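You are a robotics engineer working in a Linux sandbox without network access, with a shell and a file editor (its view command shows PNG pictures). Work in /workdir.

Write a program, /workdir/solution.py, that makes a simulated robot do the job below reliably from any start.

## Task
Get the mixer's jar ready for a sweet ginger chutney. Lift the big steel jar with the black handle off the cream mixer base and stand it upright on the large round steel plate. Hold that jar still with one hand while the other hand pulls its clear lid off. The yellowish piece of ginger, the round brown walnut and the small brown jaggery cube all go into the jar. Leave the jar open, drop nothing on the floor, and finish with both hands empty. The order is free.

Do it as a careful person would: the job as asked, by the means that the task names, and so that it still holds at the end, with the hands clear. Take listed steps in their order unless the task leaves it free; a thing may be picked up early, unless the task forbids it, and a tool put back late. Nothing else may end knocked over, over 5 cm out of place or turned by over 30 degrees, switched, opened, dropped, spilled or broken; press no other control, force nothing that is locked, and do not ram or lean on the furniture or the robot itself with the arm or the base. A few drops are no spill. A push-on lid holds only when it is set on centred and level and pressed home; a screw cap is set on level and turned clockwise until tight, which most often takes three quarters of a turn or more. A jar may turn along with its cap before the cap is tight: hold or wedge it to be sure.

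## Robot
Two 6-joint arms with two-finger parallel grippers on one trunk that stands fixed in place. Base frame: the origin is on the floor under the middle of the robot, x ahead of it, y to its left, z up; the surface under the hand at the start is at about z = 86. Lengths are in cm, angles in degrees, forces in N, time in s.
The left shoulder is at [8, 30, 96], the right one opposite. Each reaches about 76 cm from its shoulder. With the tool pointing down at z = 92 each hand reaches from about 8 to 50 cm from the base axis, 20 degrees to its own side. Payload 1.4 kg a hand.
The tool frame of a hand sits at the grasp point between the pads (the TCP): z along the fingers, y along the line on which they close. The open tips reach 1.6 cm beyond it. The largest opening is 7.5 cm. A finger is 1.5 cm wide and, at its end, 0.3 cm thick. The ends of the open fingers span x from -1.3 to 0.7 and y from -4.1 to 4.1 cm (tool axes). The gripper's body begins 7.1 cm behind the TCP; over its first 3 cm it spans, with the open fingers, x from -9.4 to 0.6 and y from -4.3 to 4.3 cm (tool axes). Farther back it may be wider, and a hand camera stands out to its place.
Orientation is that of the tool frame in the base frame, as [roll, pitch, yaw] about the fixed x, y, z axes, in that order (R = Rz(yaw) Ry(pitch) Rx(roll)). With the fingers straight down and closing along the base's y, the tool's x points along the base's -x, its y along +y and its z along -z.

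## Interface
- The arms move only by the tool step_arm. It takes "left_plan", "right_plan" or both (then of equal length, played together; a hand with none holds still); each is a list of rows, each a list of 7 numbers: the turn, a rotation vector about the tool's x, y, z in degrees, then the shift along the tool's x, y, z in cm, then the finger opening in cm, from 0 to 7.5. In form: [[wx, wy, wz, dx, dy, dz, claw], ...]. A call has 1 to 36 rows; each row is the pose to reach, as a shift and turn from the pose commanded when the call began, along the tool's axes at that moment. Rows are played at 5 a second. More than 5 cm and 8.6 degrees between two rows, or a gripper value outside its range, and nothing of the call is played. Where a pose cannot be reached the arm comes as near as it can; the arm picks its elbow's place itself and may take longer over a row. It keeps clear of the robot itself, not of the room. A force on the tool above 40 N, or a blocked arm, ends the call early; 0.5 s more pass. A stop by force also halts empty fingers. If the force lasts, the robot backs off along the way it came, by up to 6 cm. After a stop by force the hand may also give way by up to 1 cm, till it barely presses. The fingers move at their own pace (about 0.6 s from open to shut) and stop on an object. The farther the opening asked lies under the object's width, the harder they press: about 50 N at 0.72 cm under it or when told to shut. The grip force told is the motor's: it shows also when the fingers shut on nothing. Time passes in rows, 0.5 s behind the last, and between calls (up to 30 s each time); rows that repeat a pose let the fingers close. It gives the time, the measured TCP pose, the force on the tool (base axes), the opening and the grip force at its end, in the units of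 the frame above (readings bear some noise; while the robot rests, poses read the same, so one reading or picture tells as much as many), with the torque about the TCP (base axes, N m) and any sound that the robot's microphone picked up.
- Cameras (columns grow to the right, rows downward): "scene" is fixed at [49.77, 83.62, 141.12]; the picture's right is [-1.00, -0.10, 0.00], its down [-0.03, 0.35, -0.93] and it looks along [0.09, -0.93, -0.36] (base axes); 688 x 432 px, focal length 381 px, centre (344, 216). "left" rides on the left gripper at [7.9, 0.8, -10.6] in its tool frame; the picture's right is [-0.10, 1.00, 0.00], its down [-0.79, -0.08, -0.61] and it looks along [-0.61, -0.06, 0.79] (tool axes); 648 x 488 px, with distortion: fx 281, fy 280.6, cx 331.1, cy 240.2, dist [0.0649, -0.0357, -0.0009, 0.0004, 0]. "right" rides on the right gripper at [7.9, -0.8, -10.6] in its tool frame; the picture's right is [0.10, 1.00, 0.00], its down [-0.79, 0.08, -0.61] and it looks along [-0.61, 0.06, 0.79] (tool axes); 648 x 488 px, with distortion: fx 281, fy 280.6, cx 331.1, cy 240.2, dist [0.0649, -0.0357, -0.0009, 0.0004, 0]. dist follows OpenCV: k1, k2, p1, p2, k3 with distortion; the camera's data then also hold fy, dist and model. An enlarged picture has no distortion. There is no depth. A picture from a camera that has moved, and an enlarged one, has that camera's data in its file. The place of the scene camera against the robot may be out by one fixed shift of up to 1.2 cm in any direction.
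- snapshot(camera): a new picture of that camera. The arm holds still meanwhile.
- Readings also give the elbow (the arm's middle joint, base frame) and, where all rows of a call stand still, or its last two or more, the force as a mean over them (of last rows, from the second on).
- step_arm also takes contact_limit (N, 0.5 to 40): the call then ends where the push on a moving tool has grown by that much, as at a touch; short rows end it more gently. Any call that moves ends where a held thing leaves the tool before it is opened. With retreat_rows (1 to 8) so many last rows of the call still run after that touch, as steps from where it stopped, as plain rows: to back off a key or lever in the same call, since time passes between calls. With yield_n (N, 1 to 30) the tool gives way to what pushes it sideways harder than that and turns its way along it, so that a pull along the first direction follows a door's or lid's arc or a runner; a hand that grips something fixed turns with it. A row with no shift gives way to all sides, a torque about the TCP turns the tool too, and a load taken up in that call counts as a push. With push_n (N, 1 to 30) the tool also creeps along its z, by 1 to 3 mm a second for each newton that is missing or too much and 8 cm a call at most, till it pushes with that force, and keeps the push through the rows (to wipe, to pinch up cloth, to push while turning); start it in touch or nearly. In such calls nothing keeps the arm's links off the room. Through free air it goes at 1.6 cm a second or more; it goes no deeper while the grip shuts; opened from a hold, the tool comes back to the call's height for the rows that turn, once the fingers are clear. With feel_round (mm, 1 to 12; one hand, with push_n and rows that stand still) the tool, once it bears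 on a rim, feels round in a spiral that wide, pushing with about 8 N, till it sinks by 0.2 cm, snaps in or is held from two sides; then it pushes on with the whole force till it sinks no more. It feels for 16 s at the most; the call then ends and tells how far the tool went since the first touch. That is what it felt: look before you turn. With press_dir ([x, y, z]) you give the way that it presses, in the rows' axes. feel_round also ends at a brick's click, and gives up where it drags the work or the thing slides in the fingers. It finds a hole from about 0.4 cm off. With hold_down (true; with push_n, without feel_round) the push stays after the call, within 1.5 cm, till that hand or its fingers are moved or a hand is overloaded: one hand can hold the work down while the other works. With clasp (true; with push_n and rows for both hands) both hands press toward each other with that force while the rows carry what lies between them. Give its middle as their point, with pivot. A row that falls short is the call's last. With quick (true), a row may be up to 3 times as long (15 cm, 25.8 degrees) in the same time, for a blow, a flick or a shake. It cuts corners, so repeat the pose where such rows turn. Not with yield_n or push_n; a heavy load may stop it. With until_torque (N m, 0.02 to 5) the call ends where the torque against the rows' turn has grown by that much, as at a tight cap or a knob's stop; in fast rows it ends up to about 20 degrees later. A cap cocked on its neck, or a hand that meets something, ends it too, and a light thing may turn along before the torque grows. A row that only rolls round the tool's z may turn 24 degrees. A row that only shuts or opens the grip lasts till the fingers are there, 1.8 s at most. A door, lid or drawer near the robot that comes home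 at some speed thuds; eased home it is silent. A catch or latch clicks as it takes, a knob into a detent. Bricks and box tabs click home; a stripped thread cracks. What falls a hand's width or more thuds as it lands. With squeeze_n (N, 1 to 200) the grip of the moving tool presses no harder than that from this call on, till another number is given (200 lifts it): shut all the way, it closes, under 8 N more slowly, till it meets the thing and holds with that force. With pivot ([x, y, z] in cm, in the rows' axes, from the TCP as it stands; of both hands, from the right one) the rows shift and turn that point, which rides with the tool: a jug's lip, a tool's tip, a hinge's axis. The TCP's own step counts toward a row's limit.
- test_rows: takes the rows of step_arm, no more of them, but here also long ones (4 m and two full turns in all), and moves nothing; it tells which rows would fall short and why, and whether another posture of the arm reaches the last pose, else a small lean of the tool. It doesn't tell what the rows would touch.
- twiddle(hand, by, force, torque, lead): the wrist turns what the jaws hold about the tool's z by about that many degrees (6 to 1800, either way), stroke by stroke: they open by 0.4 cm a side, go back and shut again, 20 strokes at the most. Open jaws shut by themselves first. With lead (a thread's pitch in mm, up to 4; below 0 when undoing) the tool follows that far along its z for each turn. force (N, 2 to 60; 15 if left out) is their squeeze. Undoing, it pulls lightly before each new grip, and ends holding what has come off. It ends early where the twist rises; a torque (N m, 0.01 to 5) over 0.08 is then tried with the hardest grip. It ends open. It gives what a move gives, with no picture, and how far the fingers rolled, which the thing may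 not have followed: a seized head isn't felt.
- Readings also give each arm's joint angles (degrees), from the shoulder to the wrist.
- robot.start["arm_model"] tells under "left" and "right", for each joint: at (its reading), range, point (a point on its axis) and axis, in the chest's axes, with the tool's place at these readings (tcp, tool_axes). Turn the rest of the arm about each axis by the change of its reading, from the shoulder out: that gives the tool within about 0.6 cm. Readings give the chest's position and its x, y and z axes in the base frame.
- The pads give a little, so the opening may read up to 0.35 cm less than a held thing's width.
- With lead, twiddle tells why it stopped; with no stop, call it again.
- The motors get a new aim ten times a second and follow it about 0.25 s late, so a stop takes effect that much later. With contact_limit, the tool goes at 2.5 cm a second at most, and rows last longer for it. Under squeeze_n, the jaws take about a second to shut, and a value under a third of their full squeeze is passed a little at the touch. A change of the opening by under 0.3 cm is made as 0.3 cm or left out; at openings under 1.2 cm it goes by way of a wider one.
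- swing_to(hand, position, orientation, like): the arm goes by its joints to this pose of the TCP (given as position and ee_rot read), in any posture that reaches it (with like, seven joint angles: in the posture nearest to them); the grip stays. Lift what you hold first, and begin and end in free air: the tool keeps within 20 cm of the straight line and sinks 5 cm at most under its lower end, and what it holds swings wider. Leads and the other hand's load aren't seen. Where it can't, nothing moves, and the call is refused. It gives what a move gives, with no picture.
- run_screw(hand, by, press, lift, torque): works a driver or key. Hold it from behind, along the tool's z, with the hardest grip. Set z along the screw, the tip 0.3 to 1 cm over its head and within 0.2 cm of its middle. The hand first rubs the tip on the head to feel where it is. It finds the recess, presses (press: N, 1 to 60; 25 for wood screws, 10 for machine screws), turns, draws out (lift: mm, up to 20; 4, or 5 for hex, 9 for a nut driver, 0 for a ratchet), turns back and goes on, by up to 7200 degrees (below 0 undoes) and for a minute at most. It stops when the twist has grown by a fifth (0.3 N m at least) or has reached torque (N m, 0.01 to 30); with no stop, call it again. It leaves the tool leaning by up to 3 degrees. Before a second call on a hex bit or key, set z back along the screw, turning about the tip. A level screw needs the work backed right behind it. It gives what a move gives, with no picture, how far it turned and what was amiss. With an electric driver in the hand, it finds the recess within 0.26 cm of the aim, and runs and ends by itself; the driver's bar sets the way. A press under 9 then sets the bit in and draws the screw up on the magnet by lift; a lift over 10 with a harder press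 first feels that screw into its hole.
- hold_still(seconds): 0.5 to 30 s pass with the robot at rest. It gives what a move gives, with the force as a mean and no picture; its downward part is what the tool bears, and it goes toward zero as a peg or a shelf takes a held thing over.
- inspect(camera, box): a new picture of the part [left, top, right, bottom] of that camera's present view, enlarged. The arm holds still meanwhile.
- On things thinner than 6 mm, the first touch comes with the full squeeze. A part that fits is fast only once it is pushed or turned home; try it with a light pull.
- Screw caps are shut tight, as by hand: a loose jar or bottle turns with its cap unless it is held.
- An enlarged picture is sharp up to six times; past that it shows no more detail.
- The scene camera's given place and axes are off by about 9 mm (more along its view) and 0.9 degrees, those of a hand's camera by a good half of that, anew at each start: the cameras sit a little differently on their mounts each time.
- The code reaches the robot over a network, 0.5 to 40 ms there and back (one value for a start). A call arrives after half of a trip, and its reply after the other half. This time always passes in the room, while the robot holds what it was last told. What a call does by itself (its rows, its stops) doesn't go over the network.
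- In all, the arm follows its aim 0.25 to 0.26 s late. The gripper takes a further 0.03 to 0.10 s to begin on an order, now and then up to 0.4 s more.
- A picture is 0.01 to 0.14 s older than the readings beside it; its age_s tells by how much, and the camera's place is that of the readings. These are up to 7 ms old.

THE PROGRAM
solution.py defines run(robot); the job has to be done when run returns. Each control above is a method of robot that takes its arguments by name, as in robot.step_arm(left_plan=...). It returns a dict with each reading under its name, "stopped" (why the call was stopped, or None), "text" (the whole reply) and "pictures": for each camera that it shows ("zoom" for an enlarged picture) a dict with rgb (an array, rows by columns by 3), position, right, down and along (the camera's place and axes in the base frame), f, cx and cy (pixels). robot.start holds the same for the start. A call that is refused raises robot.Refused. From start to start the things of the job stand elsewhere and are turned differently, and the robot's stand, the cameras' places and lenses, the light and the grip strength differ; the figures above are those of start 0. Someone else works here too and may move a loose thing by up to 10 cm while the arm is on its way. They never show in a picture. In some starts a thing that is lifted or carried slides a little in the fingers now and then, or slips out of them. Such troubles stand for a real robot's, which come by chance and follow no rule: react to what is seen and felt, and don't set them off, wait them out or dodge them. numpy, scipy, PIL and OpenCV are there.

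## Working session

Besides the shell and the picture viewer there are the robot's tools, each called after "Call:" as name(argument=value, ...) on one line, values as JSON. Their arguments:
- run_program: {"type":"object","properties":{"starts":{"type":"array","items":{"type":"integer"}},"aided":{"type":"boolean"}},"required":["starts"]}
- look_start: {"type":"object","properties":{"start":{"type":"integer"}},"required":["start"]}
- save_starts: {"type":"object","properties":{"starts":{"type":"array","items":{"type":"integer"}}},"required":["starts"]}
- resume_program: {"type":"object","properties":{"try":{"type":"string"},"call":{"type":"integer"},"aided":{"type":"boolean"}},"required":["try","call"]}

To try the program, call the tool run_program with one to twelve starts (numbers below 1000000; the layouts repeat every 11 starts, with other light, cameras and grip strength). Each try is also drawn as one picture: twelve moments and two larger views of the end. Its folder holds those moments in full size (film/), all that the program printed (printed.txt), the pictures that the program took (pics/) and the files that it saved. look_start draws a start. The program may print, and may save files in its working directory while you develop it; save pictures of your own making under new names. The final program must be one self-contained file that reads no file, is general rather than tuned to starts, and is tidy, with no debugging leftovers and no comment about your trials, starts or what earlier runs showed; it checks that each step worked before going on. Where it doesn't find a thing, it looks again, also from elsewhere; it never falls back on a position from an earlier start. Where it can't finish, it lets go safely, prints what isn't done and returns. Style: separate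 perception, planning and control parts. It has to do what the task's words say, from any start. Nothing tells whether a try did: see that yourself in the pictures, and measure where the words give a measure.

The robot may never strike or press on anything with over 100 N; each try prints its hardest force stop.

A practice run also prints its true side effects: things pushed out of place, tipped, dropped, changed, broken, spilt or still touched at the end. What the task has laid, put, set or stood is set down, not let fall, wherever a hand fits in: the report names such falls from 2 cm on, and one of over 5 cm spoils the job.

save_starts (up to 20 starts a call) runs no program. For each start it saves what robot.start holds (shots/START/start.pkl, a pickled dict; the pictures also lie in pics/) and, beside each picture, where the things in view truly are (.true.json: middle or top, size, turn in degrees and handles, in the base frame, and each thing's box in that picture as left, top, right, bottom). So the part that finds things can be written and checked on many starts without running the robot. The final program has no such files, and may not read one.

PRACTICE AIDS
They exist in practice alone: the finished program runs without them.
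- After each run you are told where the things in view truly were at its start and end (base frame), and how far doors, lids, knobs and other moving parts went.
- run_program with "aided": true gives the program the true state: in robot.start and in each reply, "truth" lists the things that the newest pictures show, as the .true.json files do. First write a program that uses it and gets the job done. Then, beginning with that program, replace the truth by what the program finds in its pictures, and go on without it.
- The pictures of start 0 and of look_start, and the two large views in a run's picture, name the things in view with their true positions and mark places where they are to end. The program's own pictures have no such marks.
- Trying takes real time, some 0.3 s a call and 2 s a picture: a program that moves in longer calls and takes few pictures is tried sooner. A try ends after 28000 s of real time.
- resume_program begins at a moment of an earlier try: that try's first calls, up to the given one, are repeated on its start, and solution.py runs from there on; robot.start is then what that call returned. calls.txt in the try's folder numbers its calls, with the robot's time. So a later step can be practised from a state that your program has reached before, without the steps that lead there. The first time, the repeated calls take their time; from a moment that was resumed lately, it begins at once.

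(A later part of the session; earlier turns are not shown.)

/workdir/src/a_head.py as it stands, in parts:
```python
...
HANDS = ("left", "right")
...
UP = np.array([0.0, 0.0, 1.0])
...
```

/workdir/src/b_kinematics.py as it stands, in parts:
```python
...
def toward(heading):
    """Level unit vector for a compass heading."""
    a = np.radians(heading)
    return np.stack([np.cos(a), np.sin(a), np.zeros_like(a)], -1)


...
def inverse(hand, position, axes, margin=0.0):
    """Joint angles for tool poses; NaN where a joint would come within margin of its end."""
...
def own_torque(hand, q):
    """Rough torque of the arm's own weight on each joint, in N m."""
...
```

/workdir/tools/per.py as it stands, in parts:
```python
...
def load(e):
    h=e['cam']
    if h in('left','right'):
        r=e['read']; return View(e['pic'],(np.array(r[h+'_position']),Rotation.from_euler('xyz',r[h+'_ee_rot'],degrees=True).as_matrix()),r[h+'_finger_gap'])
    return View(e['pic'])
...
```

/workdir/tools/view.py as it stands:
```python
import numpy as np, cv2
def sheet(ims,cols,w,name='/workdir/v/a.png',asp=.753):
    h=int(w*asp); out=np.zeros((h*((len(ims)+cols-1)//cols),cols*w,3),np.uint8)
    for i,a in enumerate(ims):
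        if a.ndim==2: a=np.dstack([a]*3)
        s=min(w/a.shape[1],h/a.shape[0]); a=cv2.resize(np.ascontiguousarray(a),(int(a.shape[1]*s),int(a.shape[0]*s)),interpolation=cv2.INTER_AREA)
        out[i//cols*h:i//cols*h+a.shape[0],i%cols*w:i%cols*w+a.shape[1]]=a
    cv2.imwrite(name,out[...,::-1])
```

Call:
run_program(starts=[11,12,13,15,16,17,18,19,20,21], aided=true)

```text
start 11: the program ran to its end; ended at 62 s after 46 calls; force stops 0; side effects: none; picture: runs/015_start11/film.png
truly, at the start (base frame, cm): big mixer jar middle [63.9, -25.5, 108.5], turned 116.0 degrees; steel plate middle [57.9, -0.2, 86.8], turned 176.0 degrees; ginger middle [77.3, 14.8, 87.1], turned -114.0 degrees; walnut middle [54.1, 31.6, 87.5], turned 63.0 degrees; jaggery cube middle [67.8, 14.4, 87.1], turned -87.0 degrees; mixer grinder middle [65.2, -27.7, 94.2], turned 116.0 degrees; spice top drawer middle [59.7, -40.9, 66.4], slid to 0.0 (shut 0.0, open 40.0); mixer grinder cord middle [73.7, -28.5, 86.9]; mixer speed knob middle [75.4, -22.7, 91.9], turned to -60.0 degrees (shut -60.0, open 60.0); plate top drawer middle [62.8, 15.0, 63.1], slid to 0.0 (shut 0.0, open 40.0); big mixer jar lid middle [65.0, -27.8, 118.0], turned 116.0 degrees; lime middle [77.3, 40.1, 87.8], turned -61.0 degrees; steel tumbler middle [79.9, 27.3, 90.3], turned 176.0 degrees; lime middle [77.2, 45.6, 88.0], turned -49.0 degrees; spice third drawer middle [59.7, -40.9, 49.8], slid to 0.0 (shut 0.0, open 40.0)
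truly, at the end (base frame, cm): big mixer jar middle [63.9, -25.5, 108.5], turned 116.0 degrees; steel plate middle [57.9, -0.2, 86.8], turned 176.0 degrees; ginger middle [77.3, 14.8, 87.1], turned -114.0 degrees; walnut middle [54.1, 31.6, 87.5], turned 63.0 degrees; jaggery cube middle [67.8, 14.4, 87.1], turned -87.0 degrees; big mixer jar lid middle [65.0, -27.8, 118.0], turned 116.0 degrees; mixer grinder middle [65.2, -27.7, 94.2], turned 116.0 degrees; mixer speed knob middle [75.4, -22.7, 91.9], turned to -60.0 degrees (shut -60.0, open 60.0); mixer grinder cord middle [73.7, -28.5, 86.9]; steel tumbler middle [79.9, 27.3, 90.3], turned 176.0 degrees; puri press lid middle [94.6, 14.8, 100.7], turned to 105.0 degrees (shut 0.0, open 105.0); puri press middle [93.7, 2.2, 87.8], turned -94.0 degrees; mixer grinder plug middle [90.4, -23.3, 88.1], turned 180.0 degrees
truly, parts that move: spice top drawer slides from 0 (shut) to 400 (open) mm: 0 at the start, 0 to 0 on the way, 0 at the end; mixer speed knob turns from -60 (shut) to 60 (open) degrees: -60 at the start, -60 to -60 on the way, -60 at the end; plate top drawer slides from 0 (shut) to 400 (open) mm: 0 at the start, 0 to 0 on the way, 0 at the end; spice third drawer slides from 0 (shut) to 400 (open) mm: 0 at the start, 0 to 0 on the way, 0 at the end; puri press lid turns from 0 (shut) to 105 (open) degrees: 105 at the start, 105 to 105 on the way, 105 at the end; lime press plunger slides from 0 (shut) to 78 (open) mm: -0 at the start, -0 to -0 on the way, -0 at the end

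start 12: the program ran to its end; ended at 61 s after 46 calls; force stops 0; side effects: none; picture: runs/015_start12/film.png
truly, at the start (base frame, cm): big mixer jar middle [66.8, -16.5, 108.5], turned 119.0 degrees; steel plate middle [59.4, 8.4, 86.8], turned 179.0 degrees; ginger middle [56.3, 38.7, 87.1], turned 136.0 degrees; walnut middle [58.2, 30.4, 87.5], turned -26.0 degrees; jaggery cube middle [65.3, 25.1, 87.1], turned -128.0 degrees; mixer grinder middle [68.2, -18.6, 94.2], turned 119.0 degrees; spice top drawer middle [63.5, -32.2, 66.4], slid to 0.0 (shut 0.0, open 40.0); plate top drawer middle [63.4, 23.8, 63.1], slid to 0.0 (shut 0.0, open 40.0); mixer grinder cord middle [76.8, -19.0, 86.9]; steel tumbler middle [79.7, 37.1, 90.3], turned 179.0 degrees; lime middle [76.4, 49.7, 87.8], turned -58.0 degrees; big mixer jar lid middle [68.0, -18.7, 118.0], turned 119.0 degrees; mixer speed knob middle [78.1, -13.1, 91.9], turned to -60.0 degrees (shut -60.0, open 60.0); lime middle [76.0, 55.2, 88.0], turned -46.0 degrees
truly, at the end (base frame, cm): big mixer jar middle [66.8, -16.5, 108.5], turned 119.0 degrees; steel plate middle [59.4, 8.4, 86.8], turned 179.0 degrees; ginger middle [56.3, 38.7, 87.1], turned 136.0 degrees; walnut middle [58.2, 30.4, 87.5], turned -26.0 degrees; jaggery cube middle [65.3, 25.1, 87.1], turned -128.0 degrees; big mixer jar lid middle [68.0, -18.7, 118.0], turned 119.0 degrees; mixer grinder middle [68.2, -18.6, 94.2], turned 119.0 degrees; mixer speed knob middle [78.1, -13.1, 91.9], turned to -60.0 degrees (shut -60.0, open 60.0); mixer grinder cord middle [76.8, -19.0, 86.9]; steel tumbler middle [79.7, 37.1, 90.3], turned 179.0 degrees; puri press middle [94.9, 12.8, 87.8], turned -91.0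 degrees; puri press lid middle [95.1, 25.5, 100.7], turned to 105.0 degrees (shut 0.0, open 105.0); mixer grinder plug middle [93.1, -12.8, 88.1], turned -177.0 degrees
truly, parts that move: spice top drawer slides from 0 (shut) to 400 (open) mm: 0 at the start, 0 to 0 on the way, 0 at the end; plate top drawer slides from 0 (shut) to 400 (open) mm: 0 at the start, 0 to 0 on the way, 0 at the end; mixer speed knob turns from -60 (shut) to 60 (open) degrees: -60 at the start, -60 to -60 on the way, -60 at the end; puri press lid turns from 0 (shut) to 105 (open) degrees: 105 at the start, 105 to 105 on the way, 105 at the end; lime press plunger slides from 0 (shut) to 78 (open) mm: -0 at the start, -0 to -0 on the way, -0 at the end

start 13: the program ran to its end; ended at 63 s after 46 calls; force stops 0; side effects: none; picture: runs/015_start13/film.png
truly, at the start (base frame, cm): big mixer jar middle [67.2, -10.6, 108.5], turned 125.0 degrees; steel plate middle [57.4, 13.4, 86.8], turned -175.0 degrees; ginger middle [62.5, 50.3, 87.1], turned 170.0 degrees; walnut middle [48.5, 48.3, 87.5], turned -96.0 degrees; jaggery cube middle [47.9, 39.2, 87.1], turned -59.0 degrees; plate top drawer middle [59.9, 29.2, 63.1], slid to 0.0 (shut 0.0, open 40.0); spice top drawer middle [65.5, -26.5, 66.4], slid to 0.0 (shut 0.0, open 40.0); mixer grinder middle [68.8, -12.6, 94.2], turned 125.0 degrees; steel tumbler middle [74.8, 44.0, 90.3], turned -175.0 degrees; lime middle [70.3, 56.2, 87.8], turned -52.0 degrees; mixer grinder cord middle [77.4, -12.1, 86.9]; lime middle [69.3, 61.6, 88.0], turned -40.0 degrees; big mixer jar lid middle [68.7, -12.7, 118.0], turned 125.0 degrees
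truly, at the end (base frame, cm): big mixer jar middle [67.2, -10.6, 108.5], turned 125.0 degrees; steel plate middle [57.4, 13.4, 86.8], turned -175.0 degrees; ginger middle [62.5, 50.3, 87.1], turned 170.0 degrees; walnut middle [48.5, 48.3, 87.5], turned -96.0 degrees; jaggery cube middle [47.9, 39.2, 87.1], turned -59.0 degrees; big mixer jar lid middle [68.7, -12.7, 118.0], turned 125.0 degrees; mixer grinder middle [68.8, -12.6, 94.2], turned 125.0 degrees; mixer speed knob middle [78.2, -6.1, 91.9], turned to -60.0 degrees (shut -60.0, open 60.0); mixer grinder cord middle [77.4, -12.1, 86.9]; steel tumbler middle [74.8, 44.0, 90.3], turned -175.0 degrees; puri press middle [92.3, 21.3, 87.8], turned -85.0 degrees; mixer grinder plug middle [93.0, -4.4, 88.1], turned -172.0 degrees
truly, parts that move: plate top drawer slides from 0 (shut) to 400 (open) mm: 0 at the start, 0 to 0 on the way, 0 at the end; spice top drawer slides from 0 (shut) to 400 (open) mm: 0 at the start, 0 to 0 on the way, 0 at the end; puri press lid turns from 0 (shut) to 105 (open) degrees: 105 at the start, 105 to 105 on the way, 105 at the end; lime press plunger slides from 0 (shut) to 78 (open) mm: -0 at the start, -0 to -0 on the way, -0 at the end; mixer speed knob turns from -60 (shut) to 60 (open) degrees: -60 at the start, -60 to -60 on the way, -60 at the end

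start 15: the program ran to its end; ended at 64 s after 46 calls; force stops 0; side effects: none; picture: runs/015_start15/film.png
truly, at the start (base frame, cm): big mixer jar middle [67.4, -30.6, 108.5], turned 113.0 degrees; steel plate middle [75.2, -5.1, 86.8], turned 79.0 degrees; ginger middle [76.1, 17.8, 87.1], turned 85.0 degrees; walnut middle [59.0, 3.2, 87.5], turned 92.0 degrees; jaggery cube middle [66.3, 23.1, 87.1], turned -154.0 degrees; mixer grinder middle [68.6, -32.9, 94.2], turned 113.0 degrees; spice top drawer middle [62.4, -45.8, 66.4], slid to 0.0 (shut 0.0, open 40.0); mixer grinder cord middle [77.1, -34.2, 86.9]; mixer speed knob middle [79.1, -28.4, 91.9], turned to -60.0 degrees (shut -60.0, open 60.0); big mixer jar lid middle [68.4, -33.0, 118.0], turned 113.0 degrees; plate top drawer middle [68.4, 9.8, 63.1], slid to 0.0 (shut 0.0, open 40.0); lime middle [84.1, 34.1, 87.8], turned -64.0 degrees
truly, at the end (base frame, cm): big mixer jar middle [67.4, -30.6, 108.5], turned 113.0 degrees; steel plate middle [75.2, -5.1, 86.8], turned 79.0 degrees; ginger middle [76.1, 17.8, 87.1], turned 85.0 degrees; walnut middle [59.0, 3.2, 87.5], turned 92.0 degrees; jaggery cube middle [66.3, 23.1, 87.1], turned -154.0 degrees; big mixer jar lid middle [68.4, -33.0, 118.0], turned 113.0 degrees; mixer grinder middle [68.6, -32.9, 94.2], turned 113.0 degrees; mixer speed knob middle [79.1, -28.4, 91.9], turned to -60.0 degrees (shut -60.0, open 60.0); mixer grinder cord middle [77.1, -34.2, 86.9]; puri press middle [98.6, -4.5, 87.8], turned -97.0 degrees; mixer grinder plug middle [93.9, -29.8, 88.1], turned 177.0 degrees; puri press lid middle [100.1, 8.1, 100.7], turned to 105.0 degrees (shut 0.0, open 105.0); steel tumbler middle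 [86.1, 21.3, 90.3], turned 173.0 degrees
truly, parts that move: spice top drawer slides from 0 (shut) to 400 (open) mm: 0 at the start, 0 to 0 on the way, 0 at the end; mixer speed knob turns from -60 (shut) to 60 (open) degrees: -60 at the start, -60 to -60 on the way, -60 at the end; plate top drawer slides from 0 (shut) to 400 (open) mm: 0 at the start, 0 to 0 on the way, 0 at the end; puri press lid turns from 0 (shut) to 105 (open) degrees: 105 at the start, 105 to 105 on the way, 105 at the end; lime press plunger slides from 0 (shut) to 78 (open) mm: -0 at the start, -0 to -0 on the way, -0 at the end

start 16: the program ran to its end; ended at 63 s after 46 calls; force stops 0; side effects: none; picture: runs/015_start16/film.png
truly, at the start (base frame, cm): big mixer jar middle [72.2, -26.9, 108.5], turned 124.0 degrees; steel plate middle [62.6, -2.7, 86.8], turned -176.0 degrees; ginger middle [72.7, 16.8, 87.1], turned -17.0 degrees; walnut middle [66.8, 26.2, 87.5], turned -106.0 degrees; jaggery cube middle [59.0, 14.8, 87.1], turned -49.0 degrees; mixer grinder middle [73.8, -28.8, 94.2], turned 124.0 degrees; spice top drawer middle [70.2, -42.7, 66.4], slid to 0.0 (shut 0.0, open 40.0); steel tumbler middle [80.4, 27.7, 90.3], turned -176.0 degrees; plate top drawer middle [65.3, 13.1, 63.1], slid to 0.0 (shut 0.0, open 40.0); mixer grinder cord middle [82.3, -28.5, 86.9]; mixer speed knob middle [83.2, -22.4, 91.9], turned to -60.0 degrees (shut -60.0, open 60.0); big mixer jar lid middle [73.6, -28.9, 118.0], turned 124.0 degrees
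truly, at the end (base frame, cm): big mixer jar middle [72.2, -26.9, 108.5], turned 124.0 degrees; steel plate middle [62.6, -2.7, 86.8], turned -176.0 degrees; ginger middle [72.7, 16.8, 87.1], turned -17.0 degrees; walnut middle [66.8, 26.2, 87.5], turned -106.0 degrees; jaggery cube middle [59.0, 14.8, 87.1], turned -49.0 degrees; mixer grinder middle [73.8, -28.8, 94.2], turned 124.0 degrees; big mixer jar lid middle [73.6, -28.9, 118.0], turned 124.0 degrees; mixer speed knob middle [83.2, -22.4, 91.9], turned to -60.0 degrees (shut -60.0, open 60.0); mixer grinder cord middle [82.3, -28.5, 86.9]; steel tumbler middle [80.4, 27.7, 90.3], turned -176.0 degrees; puri press middle [97.6, 4.9, 87.8], turned -86.0 degrees; puri press lid middle [96.7, 17.5, 100.7], turned to 105.0 degrees (shut 0.0, open 105.0); mixer grinder plug middle [98.0, -20.9, 88.1], turned -172.0 degrees
truly, parts that move: spice top drawer slides from 0 (shut) to 400 (open) mm: 0 at the start, 0 to 0 on the way, 0 at the end; plate top drawer slides from 0 (shut) to 400 (open) mm: 0 at the start, 0 to 0 on the way, 0 at the end; mixer speed knob turns from -60 (shut) to 60 (open) degrees: -60 at the start, -60 to -60 on the way, -60 at the end; puri press lid turns from 0 (shut) to 105 (open) degrees: 105 at the start, 105 to 105 on the way, 105 at the end; lime press plunger slides from 0 (shut) to 78 (open) mm: -0 at the start, -0 to -0 on the way, -0 at the end

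start 17: the program ran to its end; ended at 68 s after 46 calls; force stops 0; side effects: none; picture: runs/015_start17/film.png
truly, at the start (base frame, cm): big mixer jar middle [56.2, 40.5, 108.5], turned 171.0 degrees; steel plate middle [32.1, 50.3, 86.8], turned -129.0 degrees; ginger middle [9.3, 78.4, 87.1], turned 172.0 degrees; walnut middle [14.2, 53.0, 87.5], turned 172.0 degrees; jaggery cube middle [23.7, 65.2, 87.1], turned 114.0 degrees; mixer grinder middle [58.8, 40.3, 94.2], turned 171.0 degrees; mixer grinder cord middle [64.4, 46.8, 86.9]; mixer speed knob middle [60.6, 51.5, 91.9], turned to -60.0 degrees (shut -60.0, open 60.0); spice top drawer middle [66.4, 28.2, 66.4], slid to 0.0 (shut 0.0, open 40.0); big mixer jar lid middle [58.7, 40.1, 118.0], turned 171.0 degrees; mixer grinder plug middle [69.7, 63.4, 88.1], turned -126.0 degrees; plate top drawer middle [22.6, 63.0, 63.1], slid to 0.0 (shut 0.0, open 40.0)
truly, at the end (base frame, cm): big mixer jar middle [56.2, 40.5, 108.5], turned 171.0 degrees; steel plate middle [32.1, 50.3, 86.8], turned -129.0 degrees; ginger middle [9.3, 78.4, 87.1], turned 172.0 degrees; walnut middle [14.2, 53.0, 87.5], turned 172.0 degrees; jaggery cube middle [23.7, 65.2, 87.1], turned 114.0 degrees; big mixer jar lid middle [58.7, 40.1, 118.0], turned 171.0 degrees; mixer grinder middle [58.8, 40.3, 94.2], turned 171.0 degrees; mixer grinder cord middle [64.4, 46.8, 86.9]; mixer speed knob middle [60.6, 51.5, 91.9], turned to -60.0 degrees (shut -60.0, open 60.0); spice top drawer middle [66.4, 28.2, 66.4], slid to 0.0 (shut 0.0, open 40.0)
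truly, parts that move: mixer speed knob turns from -60 (shut) to 60 (open) degrees: -60 at the start, -60 to -60 on the way, -60 at the end; spice top drawer slides from 0 (shut) to 400 (open) mm: 0 at the start, 0 to 0 on the way, 0 at the end; plate top drawer slides from 0 (shut) to 400 (open) mm: 0 at the start, 0 to 0 on the way, 0 at the end; puri press lid turns from 0 (shut) to 105 (open) degrees: 105 at the start, 105 to 105 on the way, 105 at the end; lime press plunger slides from 0 (shut) to 78 (open) mm: -0 at the start, -0 to -0 on the way, -0 at the end

start 18: the program ran to its end; ended at 62 s after 46 calls; force stops 0; side effects: none; picture: runs/015_start18/film.png
truly, at the start (base frame, cm): big mixer jar middle [67.7, -20.9, 108.5], turned 122.0 degrees; steel plate middle [59.3, 3.6, 86.8], turned -178.0 degrees; ginger middle [62.8, 36.6, 87.1], turned 121.0 degrees; walnut middle [55.4, 25.0, 87.5], turned -11.0 degrees; jaggery cube middle [62.4, 29.6, 87.1], turned 147.0 degrees; mixer grinder middle [69.2, -23.0, 94.2], turned 122.0 degrees; spice top drawer middle [65.0, -36.7, 66.4], slid to 0.0 (shut 0.0, open 40.0); plate top drawer middle [62.7, 19.2, 63.1], slid to 0.0 (shut 0.0, open 40.0); lime middle [74.6, 45.6, 87.8], turned -55.0 degrees; mixer grinder cord middle [77.8, -23.0, 86.9]; steel tumbler middle [78.5, 33.2, 90.3], turned -178.0 degrees; lime middle [74.0, 51.1, 88.0], turned -43.0 degrees; mixer speed knob middle [78.9, -17.0, 91.9], turned to -60.0 degrees (shut -60.0, open 60.0); big mixer jar lid middle [69.0, -23.1, 118.0], turned 122.0 degrees
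truly, at the end (base frame, cm): big mixer jar middle [67.7, -20.9, 108.5], turned 122.0 degrees; steel plate middle [59.3, 3.6, 86.8], turned -178.0 degrees; ginger middle [62.8, 36.6, 87.1], turned 121.0 degrees; walnut middle [55.4, 25.0, 87.5], turned -11.0 degrees; jaggery cube middle [62.4, 29.6, 87.1], turned 147.0 degrees; big mixer jar lid middle [69.0, -23.1, 118.0], turned 122.0 degrees; mixer grinder middle [69.2, -23.0, 94.2], turned 122.0 degrees; mixer speed knob middle [78.9, -17.0, 91.9], turned to -60.0 degrees (shut -60.0, open 60.0); mixer grinder cord middle [77.8, -23.0, 86.9]; steel tumbler middle [78.5, 33.2, 90.3], turned -178.0 degrees; puri press middle [94.6, 9.5, 87.8], turned -88.0 degrees; puri press lid middle [94.3, 22.2, 100.7], turned to 105.0 degrees (shut 0.0, open 105.0); mixer grinder plug middle [93.8, -16.2, 88.1], turned -175.0 degrees
truly, parts that move: spice top drawer slides from 0 (shut) to 400 (open) mm: 0 at the start, 0 to 0 on the way, 0 at the end; plate top drawer slides from 0 (shut) to 400 (open) mm: 0 at the start, 0 to 0 on the way, 0 at the end; mixer speed knob turns from -60 (shut) to 60 (open) degrees: -60 at the start, -60 to -60 on the way, -60 at the end; puri press lid turns from 0 (shut) to 105 (open) degrees: 105 at the start, 105 to 105 on the way, 105 at the end; lime press plunger slides from 0 (shut) to 78 (open) mm: -0 at the start, -0 to -0 on the way, -0 at the end

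start 19: the program ran to its end; ended at 61 s after 46 calls; force stops 0; side effects: none; picture: runs/015_start19/film.png
truly, at the start (base frame, cm): big mixer jar middle [66.2, -30.1, 108.5], turned 113.0 degrees; steel plate middle [67.3, -3.5, 86.8], turned -97.0 degrees; ginger middle [64.4, 18.3, 87.1], turned -21.0 degrees; walnut middle [60.1, 28.8, 87.5], turned -75.0 degrees; jaggery cube middle [54.5, 14.7, 87.1], turned 130.0 degrees; mixer grinder middle [67.4, -32.3, 94.2], turned 113.0 degrees; spice top drawer middle [61.3, -45.3, 66.4], slid to 0.0 (shut 0.0, open 40.0); mixer grinder cord middle [75.9, -33.6, 86.9]; mixer speed knob middle [77.9, -27.8, 91.9], turned to -60.0 degrees (shut -60.0, open 60.0); big mixer jar lid middle [67.2, -32.4, 118.0], turned 113.0 degrees; plate top drawer middle [67.2, 10.4, 63.1], slid to 0.0 (shut 0.0, open 40.0); lime middle [82.8, 34.7, 87.8], turned -64.0 degrees
truly, at the end (base frame, cm): big mixer jar middle [66.2, -30.1, 108.5], turned 113.0 degrees; steel plate middle [67.3, -3.5, 86.8], turned -97.0 degrees; ginger middle [64.4, 18.3, 87.1], turned -21.0 degrees; walnut middle [60.1, 28.8, 87.5], turned -75.0 degrees; jaggery cube middle [54.5, 14.7, 87.1], turned 130.0 degrees; mixer grinder middle [67.4, -32.3, 94.2], turned 113.0 degrees; big mixer jar lid middle [67.2, -32.4, 118.0], turned 113.0 degrees; mixer speed knob middle [77.9, -27.8, 91.9], turned to -60.0 degrees (shut -60.0, open 60.0); mixer grinder cord middle [75.9, -33.6, 86.9]; puri press middle [97.3, -3.9, 87.8], turned -97.0 degrees; steel tumbler middle [84.8, 21.9, 90.3], turned 173.0 degrees; puri press lid middle [98.8, 8.7, 100.7], turned to 105.0 degrees (shut 0.0, open 105.0); mixer grinder plug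 middle [92.8, -29.2, 88.1], turned 177.0 degrees
truly, parts that move: spice top drawer slides from 0 (shut) to 400 (open) mm: 0 at the start, 0 to 0 on the way, 0 at the end; mixer speed knob turns from -60 (shut) to 60 (open) degrees: -60 at the start, -60 to -60 on the way, -60 at the end; plate top drawer slides from 0 (shut) to 400 (open) mm: 0 at the start, 0 to 0 on the way, 0 at the end; puri press lid turns from 0 (shut) to 105 (open) degrees: 105 at the start, 105 to 105 on the way, 105 at the end

start 20: the program ran to its end; ended at 62 s after 46 calls; force stops 0; side effects: none; picture: runs/015_start20/film.png
truly, at the start (base frame, cm): big mixer jar middle [66.6, -18.4, 108.5], turned 119.0 degrees; steel plate middle [59.5, 7.5, 86.8], turned 2.0 degrees; ginger middle [70.3, 35.3, 87.1], turned -151.0 degrees; walnut middle [56.4, 26.0, 87.5], turned -87.0 degrees; jaggery cube middle [63.2, 34.1, 87.1], turned 62.0 degrees; mixer grinder middle [68.0, -20.5, 94.2], turned 119.0 degrees; spice top drawer middle [63.1, -34.0, 66.4], slid to 0.0 (shut 0.0, open 40.0); plate top drawer middle [63.6, 22.0, 63.1], slid to 0.0 (shut 0.0, open 40.0); mixer grinder cord middle [76.5, -20.9, 86.9]; steel tumbler middle [80.0, 35.2, 90.3], turned 179.0 degrees; lime middle [76.8, 47.7, 87.8], turned -58.0 degrees; mixer speed knob middle [78.0, -15.0, 91.9], turned to -60.0 degrees (shut -60.0, open 60.0); big mixer jar lid middle [67.8, -20.6, 118.0], turned 119.0 degrees; lime middle [76.4, 53.3, 88.0], turned -46.0 degrees
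truly, at the end (base frame, cm): big mixer jar middle [66.6, -18.4, 108.5], turned 119.0 degrees; steel plate middle [59.5, 7.5, 86.8], turned 2.0 degrees; ginger middle [70.3, 35.3, 87.1], turned -151.0 degrees; walnut middle [56.4, 26.0, 87.5], turned -87.0 degrees; jaggery cube middle [63.2, 34.1, 87.1], turned 62.0 degrees; big mixer jar lid middle [67.8, -20.6, 118.0], turned 119.0 degrees; mixer grinder middle [68.0, -20.5, 94.2], turned 119.0 degrees; mixer speed knob middle [78.0, -15.0, 91.9], turned to -60.0 degrees (shut -60.0, open 60.0); mixer grinder cord middle [76.5, -20.9, 86.9]; steel tumbler middle [80.0, 35.2, 90.3], turned 179.0 degrees; puri press lid middle [95.3, 23.4, 100.7], turned to 105.0 degrees (shut 0.0, open 105.0); puri press middle [95.0, 10.7, 87.8], turned -91.0 degrees
truly, parts that move: spice top drawer slides from 0 (shut) to 400 (open) mm: 0 at the start, 0 to 0 on the way, 0 at the end; plate top drawer slides from 0 (shut) to 400 (open) mm: 0 at the start, 0 to 0 on the way, 0 at the end; mixer speed knob turns from -60 (shut) to 60 (open) degrees: -60 at the start, -60 to -60 on the way, -60 at the end; puri press lid turns from 0 (shut) to 105 (open) degrees: 105 at the start, 105 to 105 on the way, 105 at the end; lime press plunger slides from 0 (shut) to 78 (open) mm: -0 at the start, -0 to -0 on the way, -0 at the end

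start 21: the program ran to its end; ended at 61 s after 46 calls; force stops 0; side effects: none; picture: runs/015_start21/film.png
truly, at the start (base frame, cm): big mixer jar middle [75.0, -18.0, 108.5], turned -9.0 degrees; steel plate middle [62.6, 9.3, 86.8], turned -179.0 degrees; ginger middle [60.9, 30.5, 87.1], turned -8.0 degrees; walnut middle [57.7, 37.2, 87.5], turned -62.0 degrees; jaggery cube middle [68.1, 28.4, 87.1], turned -86.0 degrees; mixer grinder middle [72.4, -17.3, 94.2], turned 121.0 degrees; spice top drawer middle [68.2, -31.0, 66.4], slid to 0.0 (shut 0.0, open 40.0); plate top drawer middle [66.1, 24.9, 63.1], slid to 0.0 (shut 0.0, open 40.0); mixer grinder cord middle [81.0, -17.4, 86.9]; steel tumbler middle [81.9, 38.8, 90.3], turned -179.0 degrees; lime middle [78.1, 51.2, 87.8], turned -56.0 degrees
truly, at the end (base frame, cm): big mixer jar middle [75.0, -18.0, 108.5], turned -9.0 degrees; steel plate middle [62.6, 9.3, 86.8], turned -179.0 degrees; ginger middle [60.9, 30.5, 87.1], turned -8.0 degrees; walnut middle [57.7, 37.2, 87.5], turned -62.0 degrees; jaggery cube middle [68.1, 28.4, 87.1], turned -86.0 degrees; big mixer jar lid middle [72.5, -17.6, 118.0], turned -9.0 degrees; mixer grinder middle [72.4, -17.3, 94.2], turned 121.0 degrees; mixer speed knob middle [82.1, -11.4, 91.9], turned to -60.0 degrees (shut -60.0, open 60.0); mixer grinder cord middle [81.0, -17.4, 86.9]; steel tumbler middle [81.9, 38.8, 90.3], turned -179.0 degrees
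truly, parts that move: spice top drawer slides from 0 (shut) to 400 (open) mm: 0 at the start, 0 to 0 on the way, 0 at the end; plate top drawer slides from 0 (shut) to 400 (open) mm: 0 at the start, 0 to 0 on the way, 0 at the end; puri press lid turns from 0 (shut) to 105 (open) degrees: 105 at the start, 105 to 105 on the way, 105 at the end; lime press plunger slides from 0 (shut) to 78 (open) mm: -0 at the start, -0 to -0 on the way, -0 at the end; mixer speed knob turns from -60 (shut) to 60 (open) degrees: -60 at the start, -60 to -60 on the way, -60 at the end
```

```bash
cd /workdir && for s in 11 12 13 15 16 17 18 19 20 21; do cp runs/015_start$s/rec.pkl data/r$s.pkl; done; df -h . | tail -1; cat > dev/lib.py <<'E'
import sys,glob,pickle,time,os
sys.path.insert(0,'/workdir/tools')
from view import sheet
for _f in sorted(glob.glob('/workdir/src/*.py')): exec(compile(open(_f).read(),_f,'exec'))
np.set_printoptions(precision=1,suppress=True,linewidth=200)
STARTS=[11,12,13,15,16,17,18,19,20,21]
def rec(s):
    L=pickle.load(open(f'/workdir/data/r{s}.pkl' if isinstance(s,int) else f'/workdir/runs/{s}/rec.pkl','rb'))
    for n,kw,r in L:
        for p in r['pictures'].values(): p['rgb']=cv2.imdecode(p['rgb'],1)
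    return L
def rpose(r,h): return np.array(r[h+'_position']),Rotation.from_euler('xyz',r[h+'_ee_rot'],degrees=True).as_matrix()
def truths(L):
    T={}
    for n,kw,r in L:
        for t in r.get('truth') or []: T.setdefault(t['name']+(str(t['size'][0]) if t['name']=='lime' else ''),t)
    return T
def jar_truth(T):
    j=T['big mixer jar']; return np.array(j['centre'])-2.55*toward(j['yaw'])-7.5*UP,j['yaw']
E
cat > dev/t1.py <<'E'
from lib import *
np.set_printoptions(precision=2)
for s in STARTS:
    L=rec(s); cmd={h:rpose(L[0][2],h) for h in HANDS}; D={h:[] for h in HANDS}; last={h:inverse(h,*cmd[h],-20) for h in HANDS}
    for n,kw,r in L:
        if n!='step_arm': continue
        for h in HANDS:
            if h+'_plan' in kw:
                row=np.array(kw[h+'_plan'][-1]); p,R=cmd[h]; cmd[h]=(p+R@row[3:6],R@Rotation.from_rotvec(row[:3],degrees=True).as_matrix())
                qc=inverse(h,*cmd[h],-20); q=inverse(h,*rpose(r,h),-20); D[h].append((qc-last[h],qc-q,own_torque(h,q))); last[h]=qc
    for h in HANDS:
        d,e,t=map(np.array,zip(*D[h])); out=[]
        if s==11 and h=='left': print(np.c_[d.round(0),e])
        for j in range(6):
            k=abs(d[:,j])>3; A=np.c_[np.sign(d[k,j]),t[k,j]/t[:,j].mean() if j in(1,2,3) else np.ones(k.sum())]; x=np.linalg.lstsq(A,e[k,j],rcond=None)[0]; out.append([*x,np.std(A@x-e[k,j])])
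        out=np.array(out); print(s,h[0],'fric',out[:,0],'bias',out[:,1],'res',out[:,2])
E
cd dev && python t1.py
```

```text
/dev/vda        252G  2.2G   79G   3% /
[[  0.   -44.   -12.    20.     0.    -0.     0.    -0.62  -0.23   0.45  -0.     0.  ]
 [ 40.     5.    -5.     4.    -0.     0.     0.74   0.16  -0.35   0.29  -0.48   0.29]
 [  5.    17.   -11.   -14.   -35.    35.     0.09   0.07  -0.06  -0.7   -0.29   0.02]
 [-45.   -28.    47.   -37.    41.   -71.    -0.39  -0.51   0.68  -0.92   0.54  -0.33]
 [ -0.    28.   -54.    49.    -6.    76.    -0.04   0.16  -0.22   0.47  -0.27   0.51]
 [-40.   -22.    23.    -2.     0.   -40.    -0.39  -0.45   0.63  -0.58   0.    -0.56]
 [-13.    23.   -21.    -0.    26.   -36.    -0.4    0.17   0.04   0.07   0.47  -0.34]
 [ 38.    -1.    10.    -2.   -46.    46.     0.07  -0.3    0.67  -0.3   -0.26   0.13]
 [ 15.   -22.    11.     2.    20.   -10.     0.64  -0.63   0.63   0.11  -0.02   0.03]
 [  2.    22.     1.   -16.     0.    -0.     0.29   0.22  -0.13   0.01  -0.09   0.16]
 [  0.    14.     6.   -22.    -0.     0.     0.27   0.58   0.66  -0.64  -0.14   0.23]
 [-16.    26.   -33.    -7.    -0.     0.    -0.39   0.17   1.    -0.86   0.17   0.13]
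 [  2.     9.   -16.     7.     0.    -0.     0.11   0.64  -0.14   0.21   0.04  -0.04]
 [ 12.   -71.    41.    38.     0.    -0.     0.09  -0.4    0.28   0.32   0.26  -0.09]]
11 l fric [0.36 0.41 0.29 0.48 0.3  0.26] bias [-0.03 -0.07  0.32 -0.16  0.03 -0.04] res [0.22 0.19 0.3  0.22 0.18 0.21]
11 r fric [0.36 0.39 0.28 0.36 0.29 0.21] bias [-0.11 -0.09  0.18 -0.26  0.08  0.02] res [0.12 0.27 0.41 0.16 0.25 0.16]
12 l fric [0.22 0.34 0.3  0.33 0.36 0.31] bias [-0.05  0.05 -0.08  0.07 -0.06 -0.03] res [0.1  0.26 0.29 0.29 0.18 0.1 ]
12 r fric [0.19 0.34 0.3  0.45 0.26 0.28] bias [ 0.01  0.01  0.06 -0.13  0.07  0.  ] res [0.16 0.22 0.26 0.16 0.11 0.15]
13 l fric [0.23 0.38 0.17 0.23 0.48 0.28] bias [ 0.02 -0.06  0.14 -0.16  0.04  0.12] res [0.17 0.25 0.28 0.17 0.16 0.19]
13 r fric [0.23 0.39 0.13 0.28 0.29 0.36] bias [-0.06 -0.06  0.19 -0.23  0.14 -0.11] res [0.15 0.21 0.27 0.14 0.23 0.16]
15 l fric [0.24 0.47 0.47 0.37 0.31 0.4 ] bias [-0.14  0.08 -0.11  0.11  0.23 -0.12] res [0.09 0.2  0.33 0.27 0.2  0.2 ]
15 r fric [0.26 0.45 0.37 0.28 0.32 0.25] bias [-0.15  0.03 -0.12 -0.02  0.09 -0.07] res [0.12 0.19 0.24 0.11 0.18 0.13]
16 l fric [0.23 0.36 0.52 0.51 0.36 0.34] bias [ 0.04  0.25 -0.39  0.19 -0.07  0.03] res [0.1  0.19 0.22 0.24 0.13 0.17]
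16 r fric [0.22 0.33 0.38 0.4  0.43 0.38] bias [-0.03  0.01  0.17 -0.18  0.04 -0.03] res [0.12 0.17 0.29 0.16 0.1  0.13]
17 l fric [0.12 0.32 0.34 0.44 0.35 0.41] bias [-0.15  0.05  0.03 -0.14  0.07 -0.07] res [0.22 0.14 0.27 0.19 0.14 0.12]
17 r fric [0.21 0.41 0.27 0.43 0.23 0.27] bias [-0.01 -0.02  0.15 -0.12  0.01 -0.03] res [0.14 0.24 0.24 0.12 0.25 0.14]
18 l fric [0.23 0.24 0.15 0.39 0.4  0.36] bias [-0.14  0.05 -0.03 -0.01  0.16 -0.05] res [0.12 0.22 0.5  0.24 0.16 0.14]
18 r fric [0.3  0.55 0.32 0.39 0.41 0.27] bias [ 0.08 -0.17  0.29 -0.24  0.05  0.03] res [0.14 0.18 0.45 0.25 0.18 0.21]
19 l fric [0.28 0.49 0.46 0.14 0.36 0.34] bias [ 0.11  0.04  0.04 -0.21 -0.14  0.08] res [0.13 0.29 0.39 0.19 0.26 0.17]
19 r fric [0.12 0.48 0.3  0.53 0.26 0.25] bias [ 0.09 -0.01 -0.03 -0.11  0.03 -0.05] res [0.08 0.14 0.32 0.11 0.14 0.11]
20 l fric [0.18 0.44 0.42 0.51 0.43 0.31] bias [ 0.03  0.02  0.13 -0.21 -0.04  0.06] res [0.13 0.15 0.19 0.23 0.18 0.17]
20 r fric [0.28 0.41 0.36 0.39 0.36 0.29] bias [-0.02 -0.06  0.16 -0.24  0.    0.06] res [0.1  0.16 0.25 0.21 0.25 0.08]
21 l fric [0.25 0.46 0.33 0.39 0.48 0.33] bias [-0.02 -0.03  0.11 -0.06  0.04  0.05] res [0.12 0.22 0.18 0.22 0.17 0.15]
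21 r fric [0.18 0.32 0.27 0.26 0.49 0.34] bias [ 0.15 -0.05  0.26 -0.15 -0.13  0.09] res [0.08 0.18 0.18 0.1  0.08 0.12]
```

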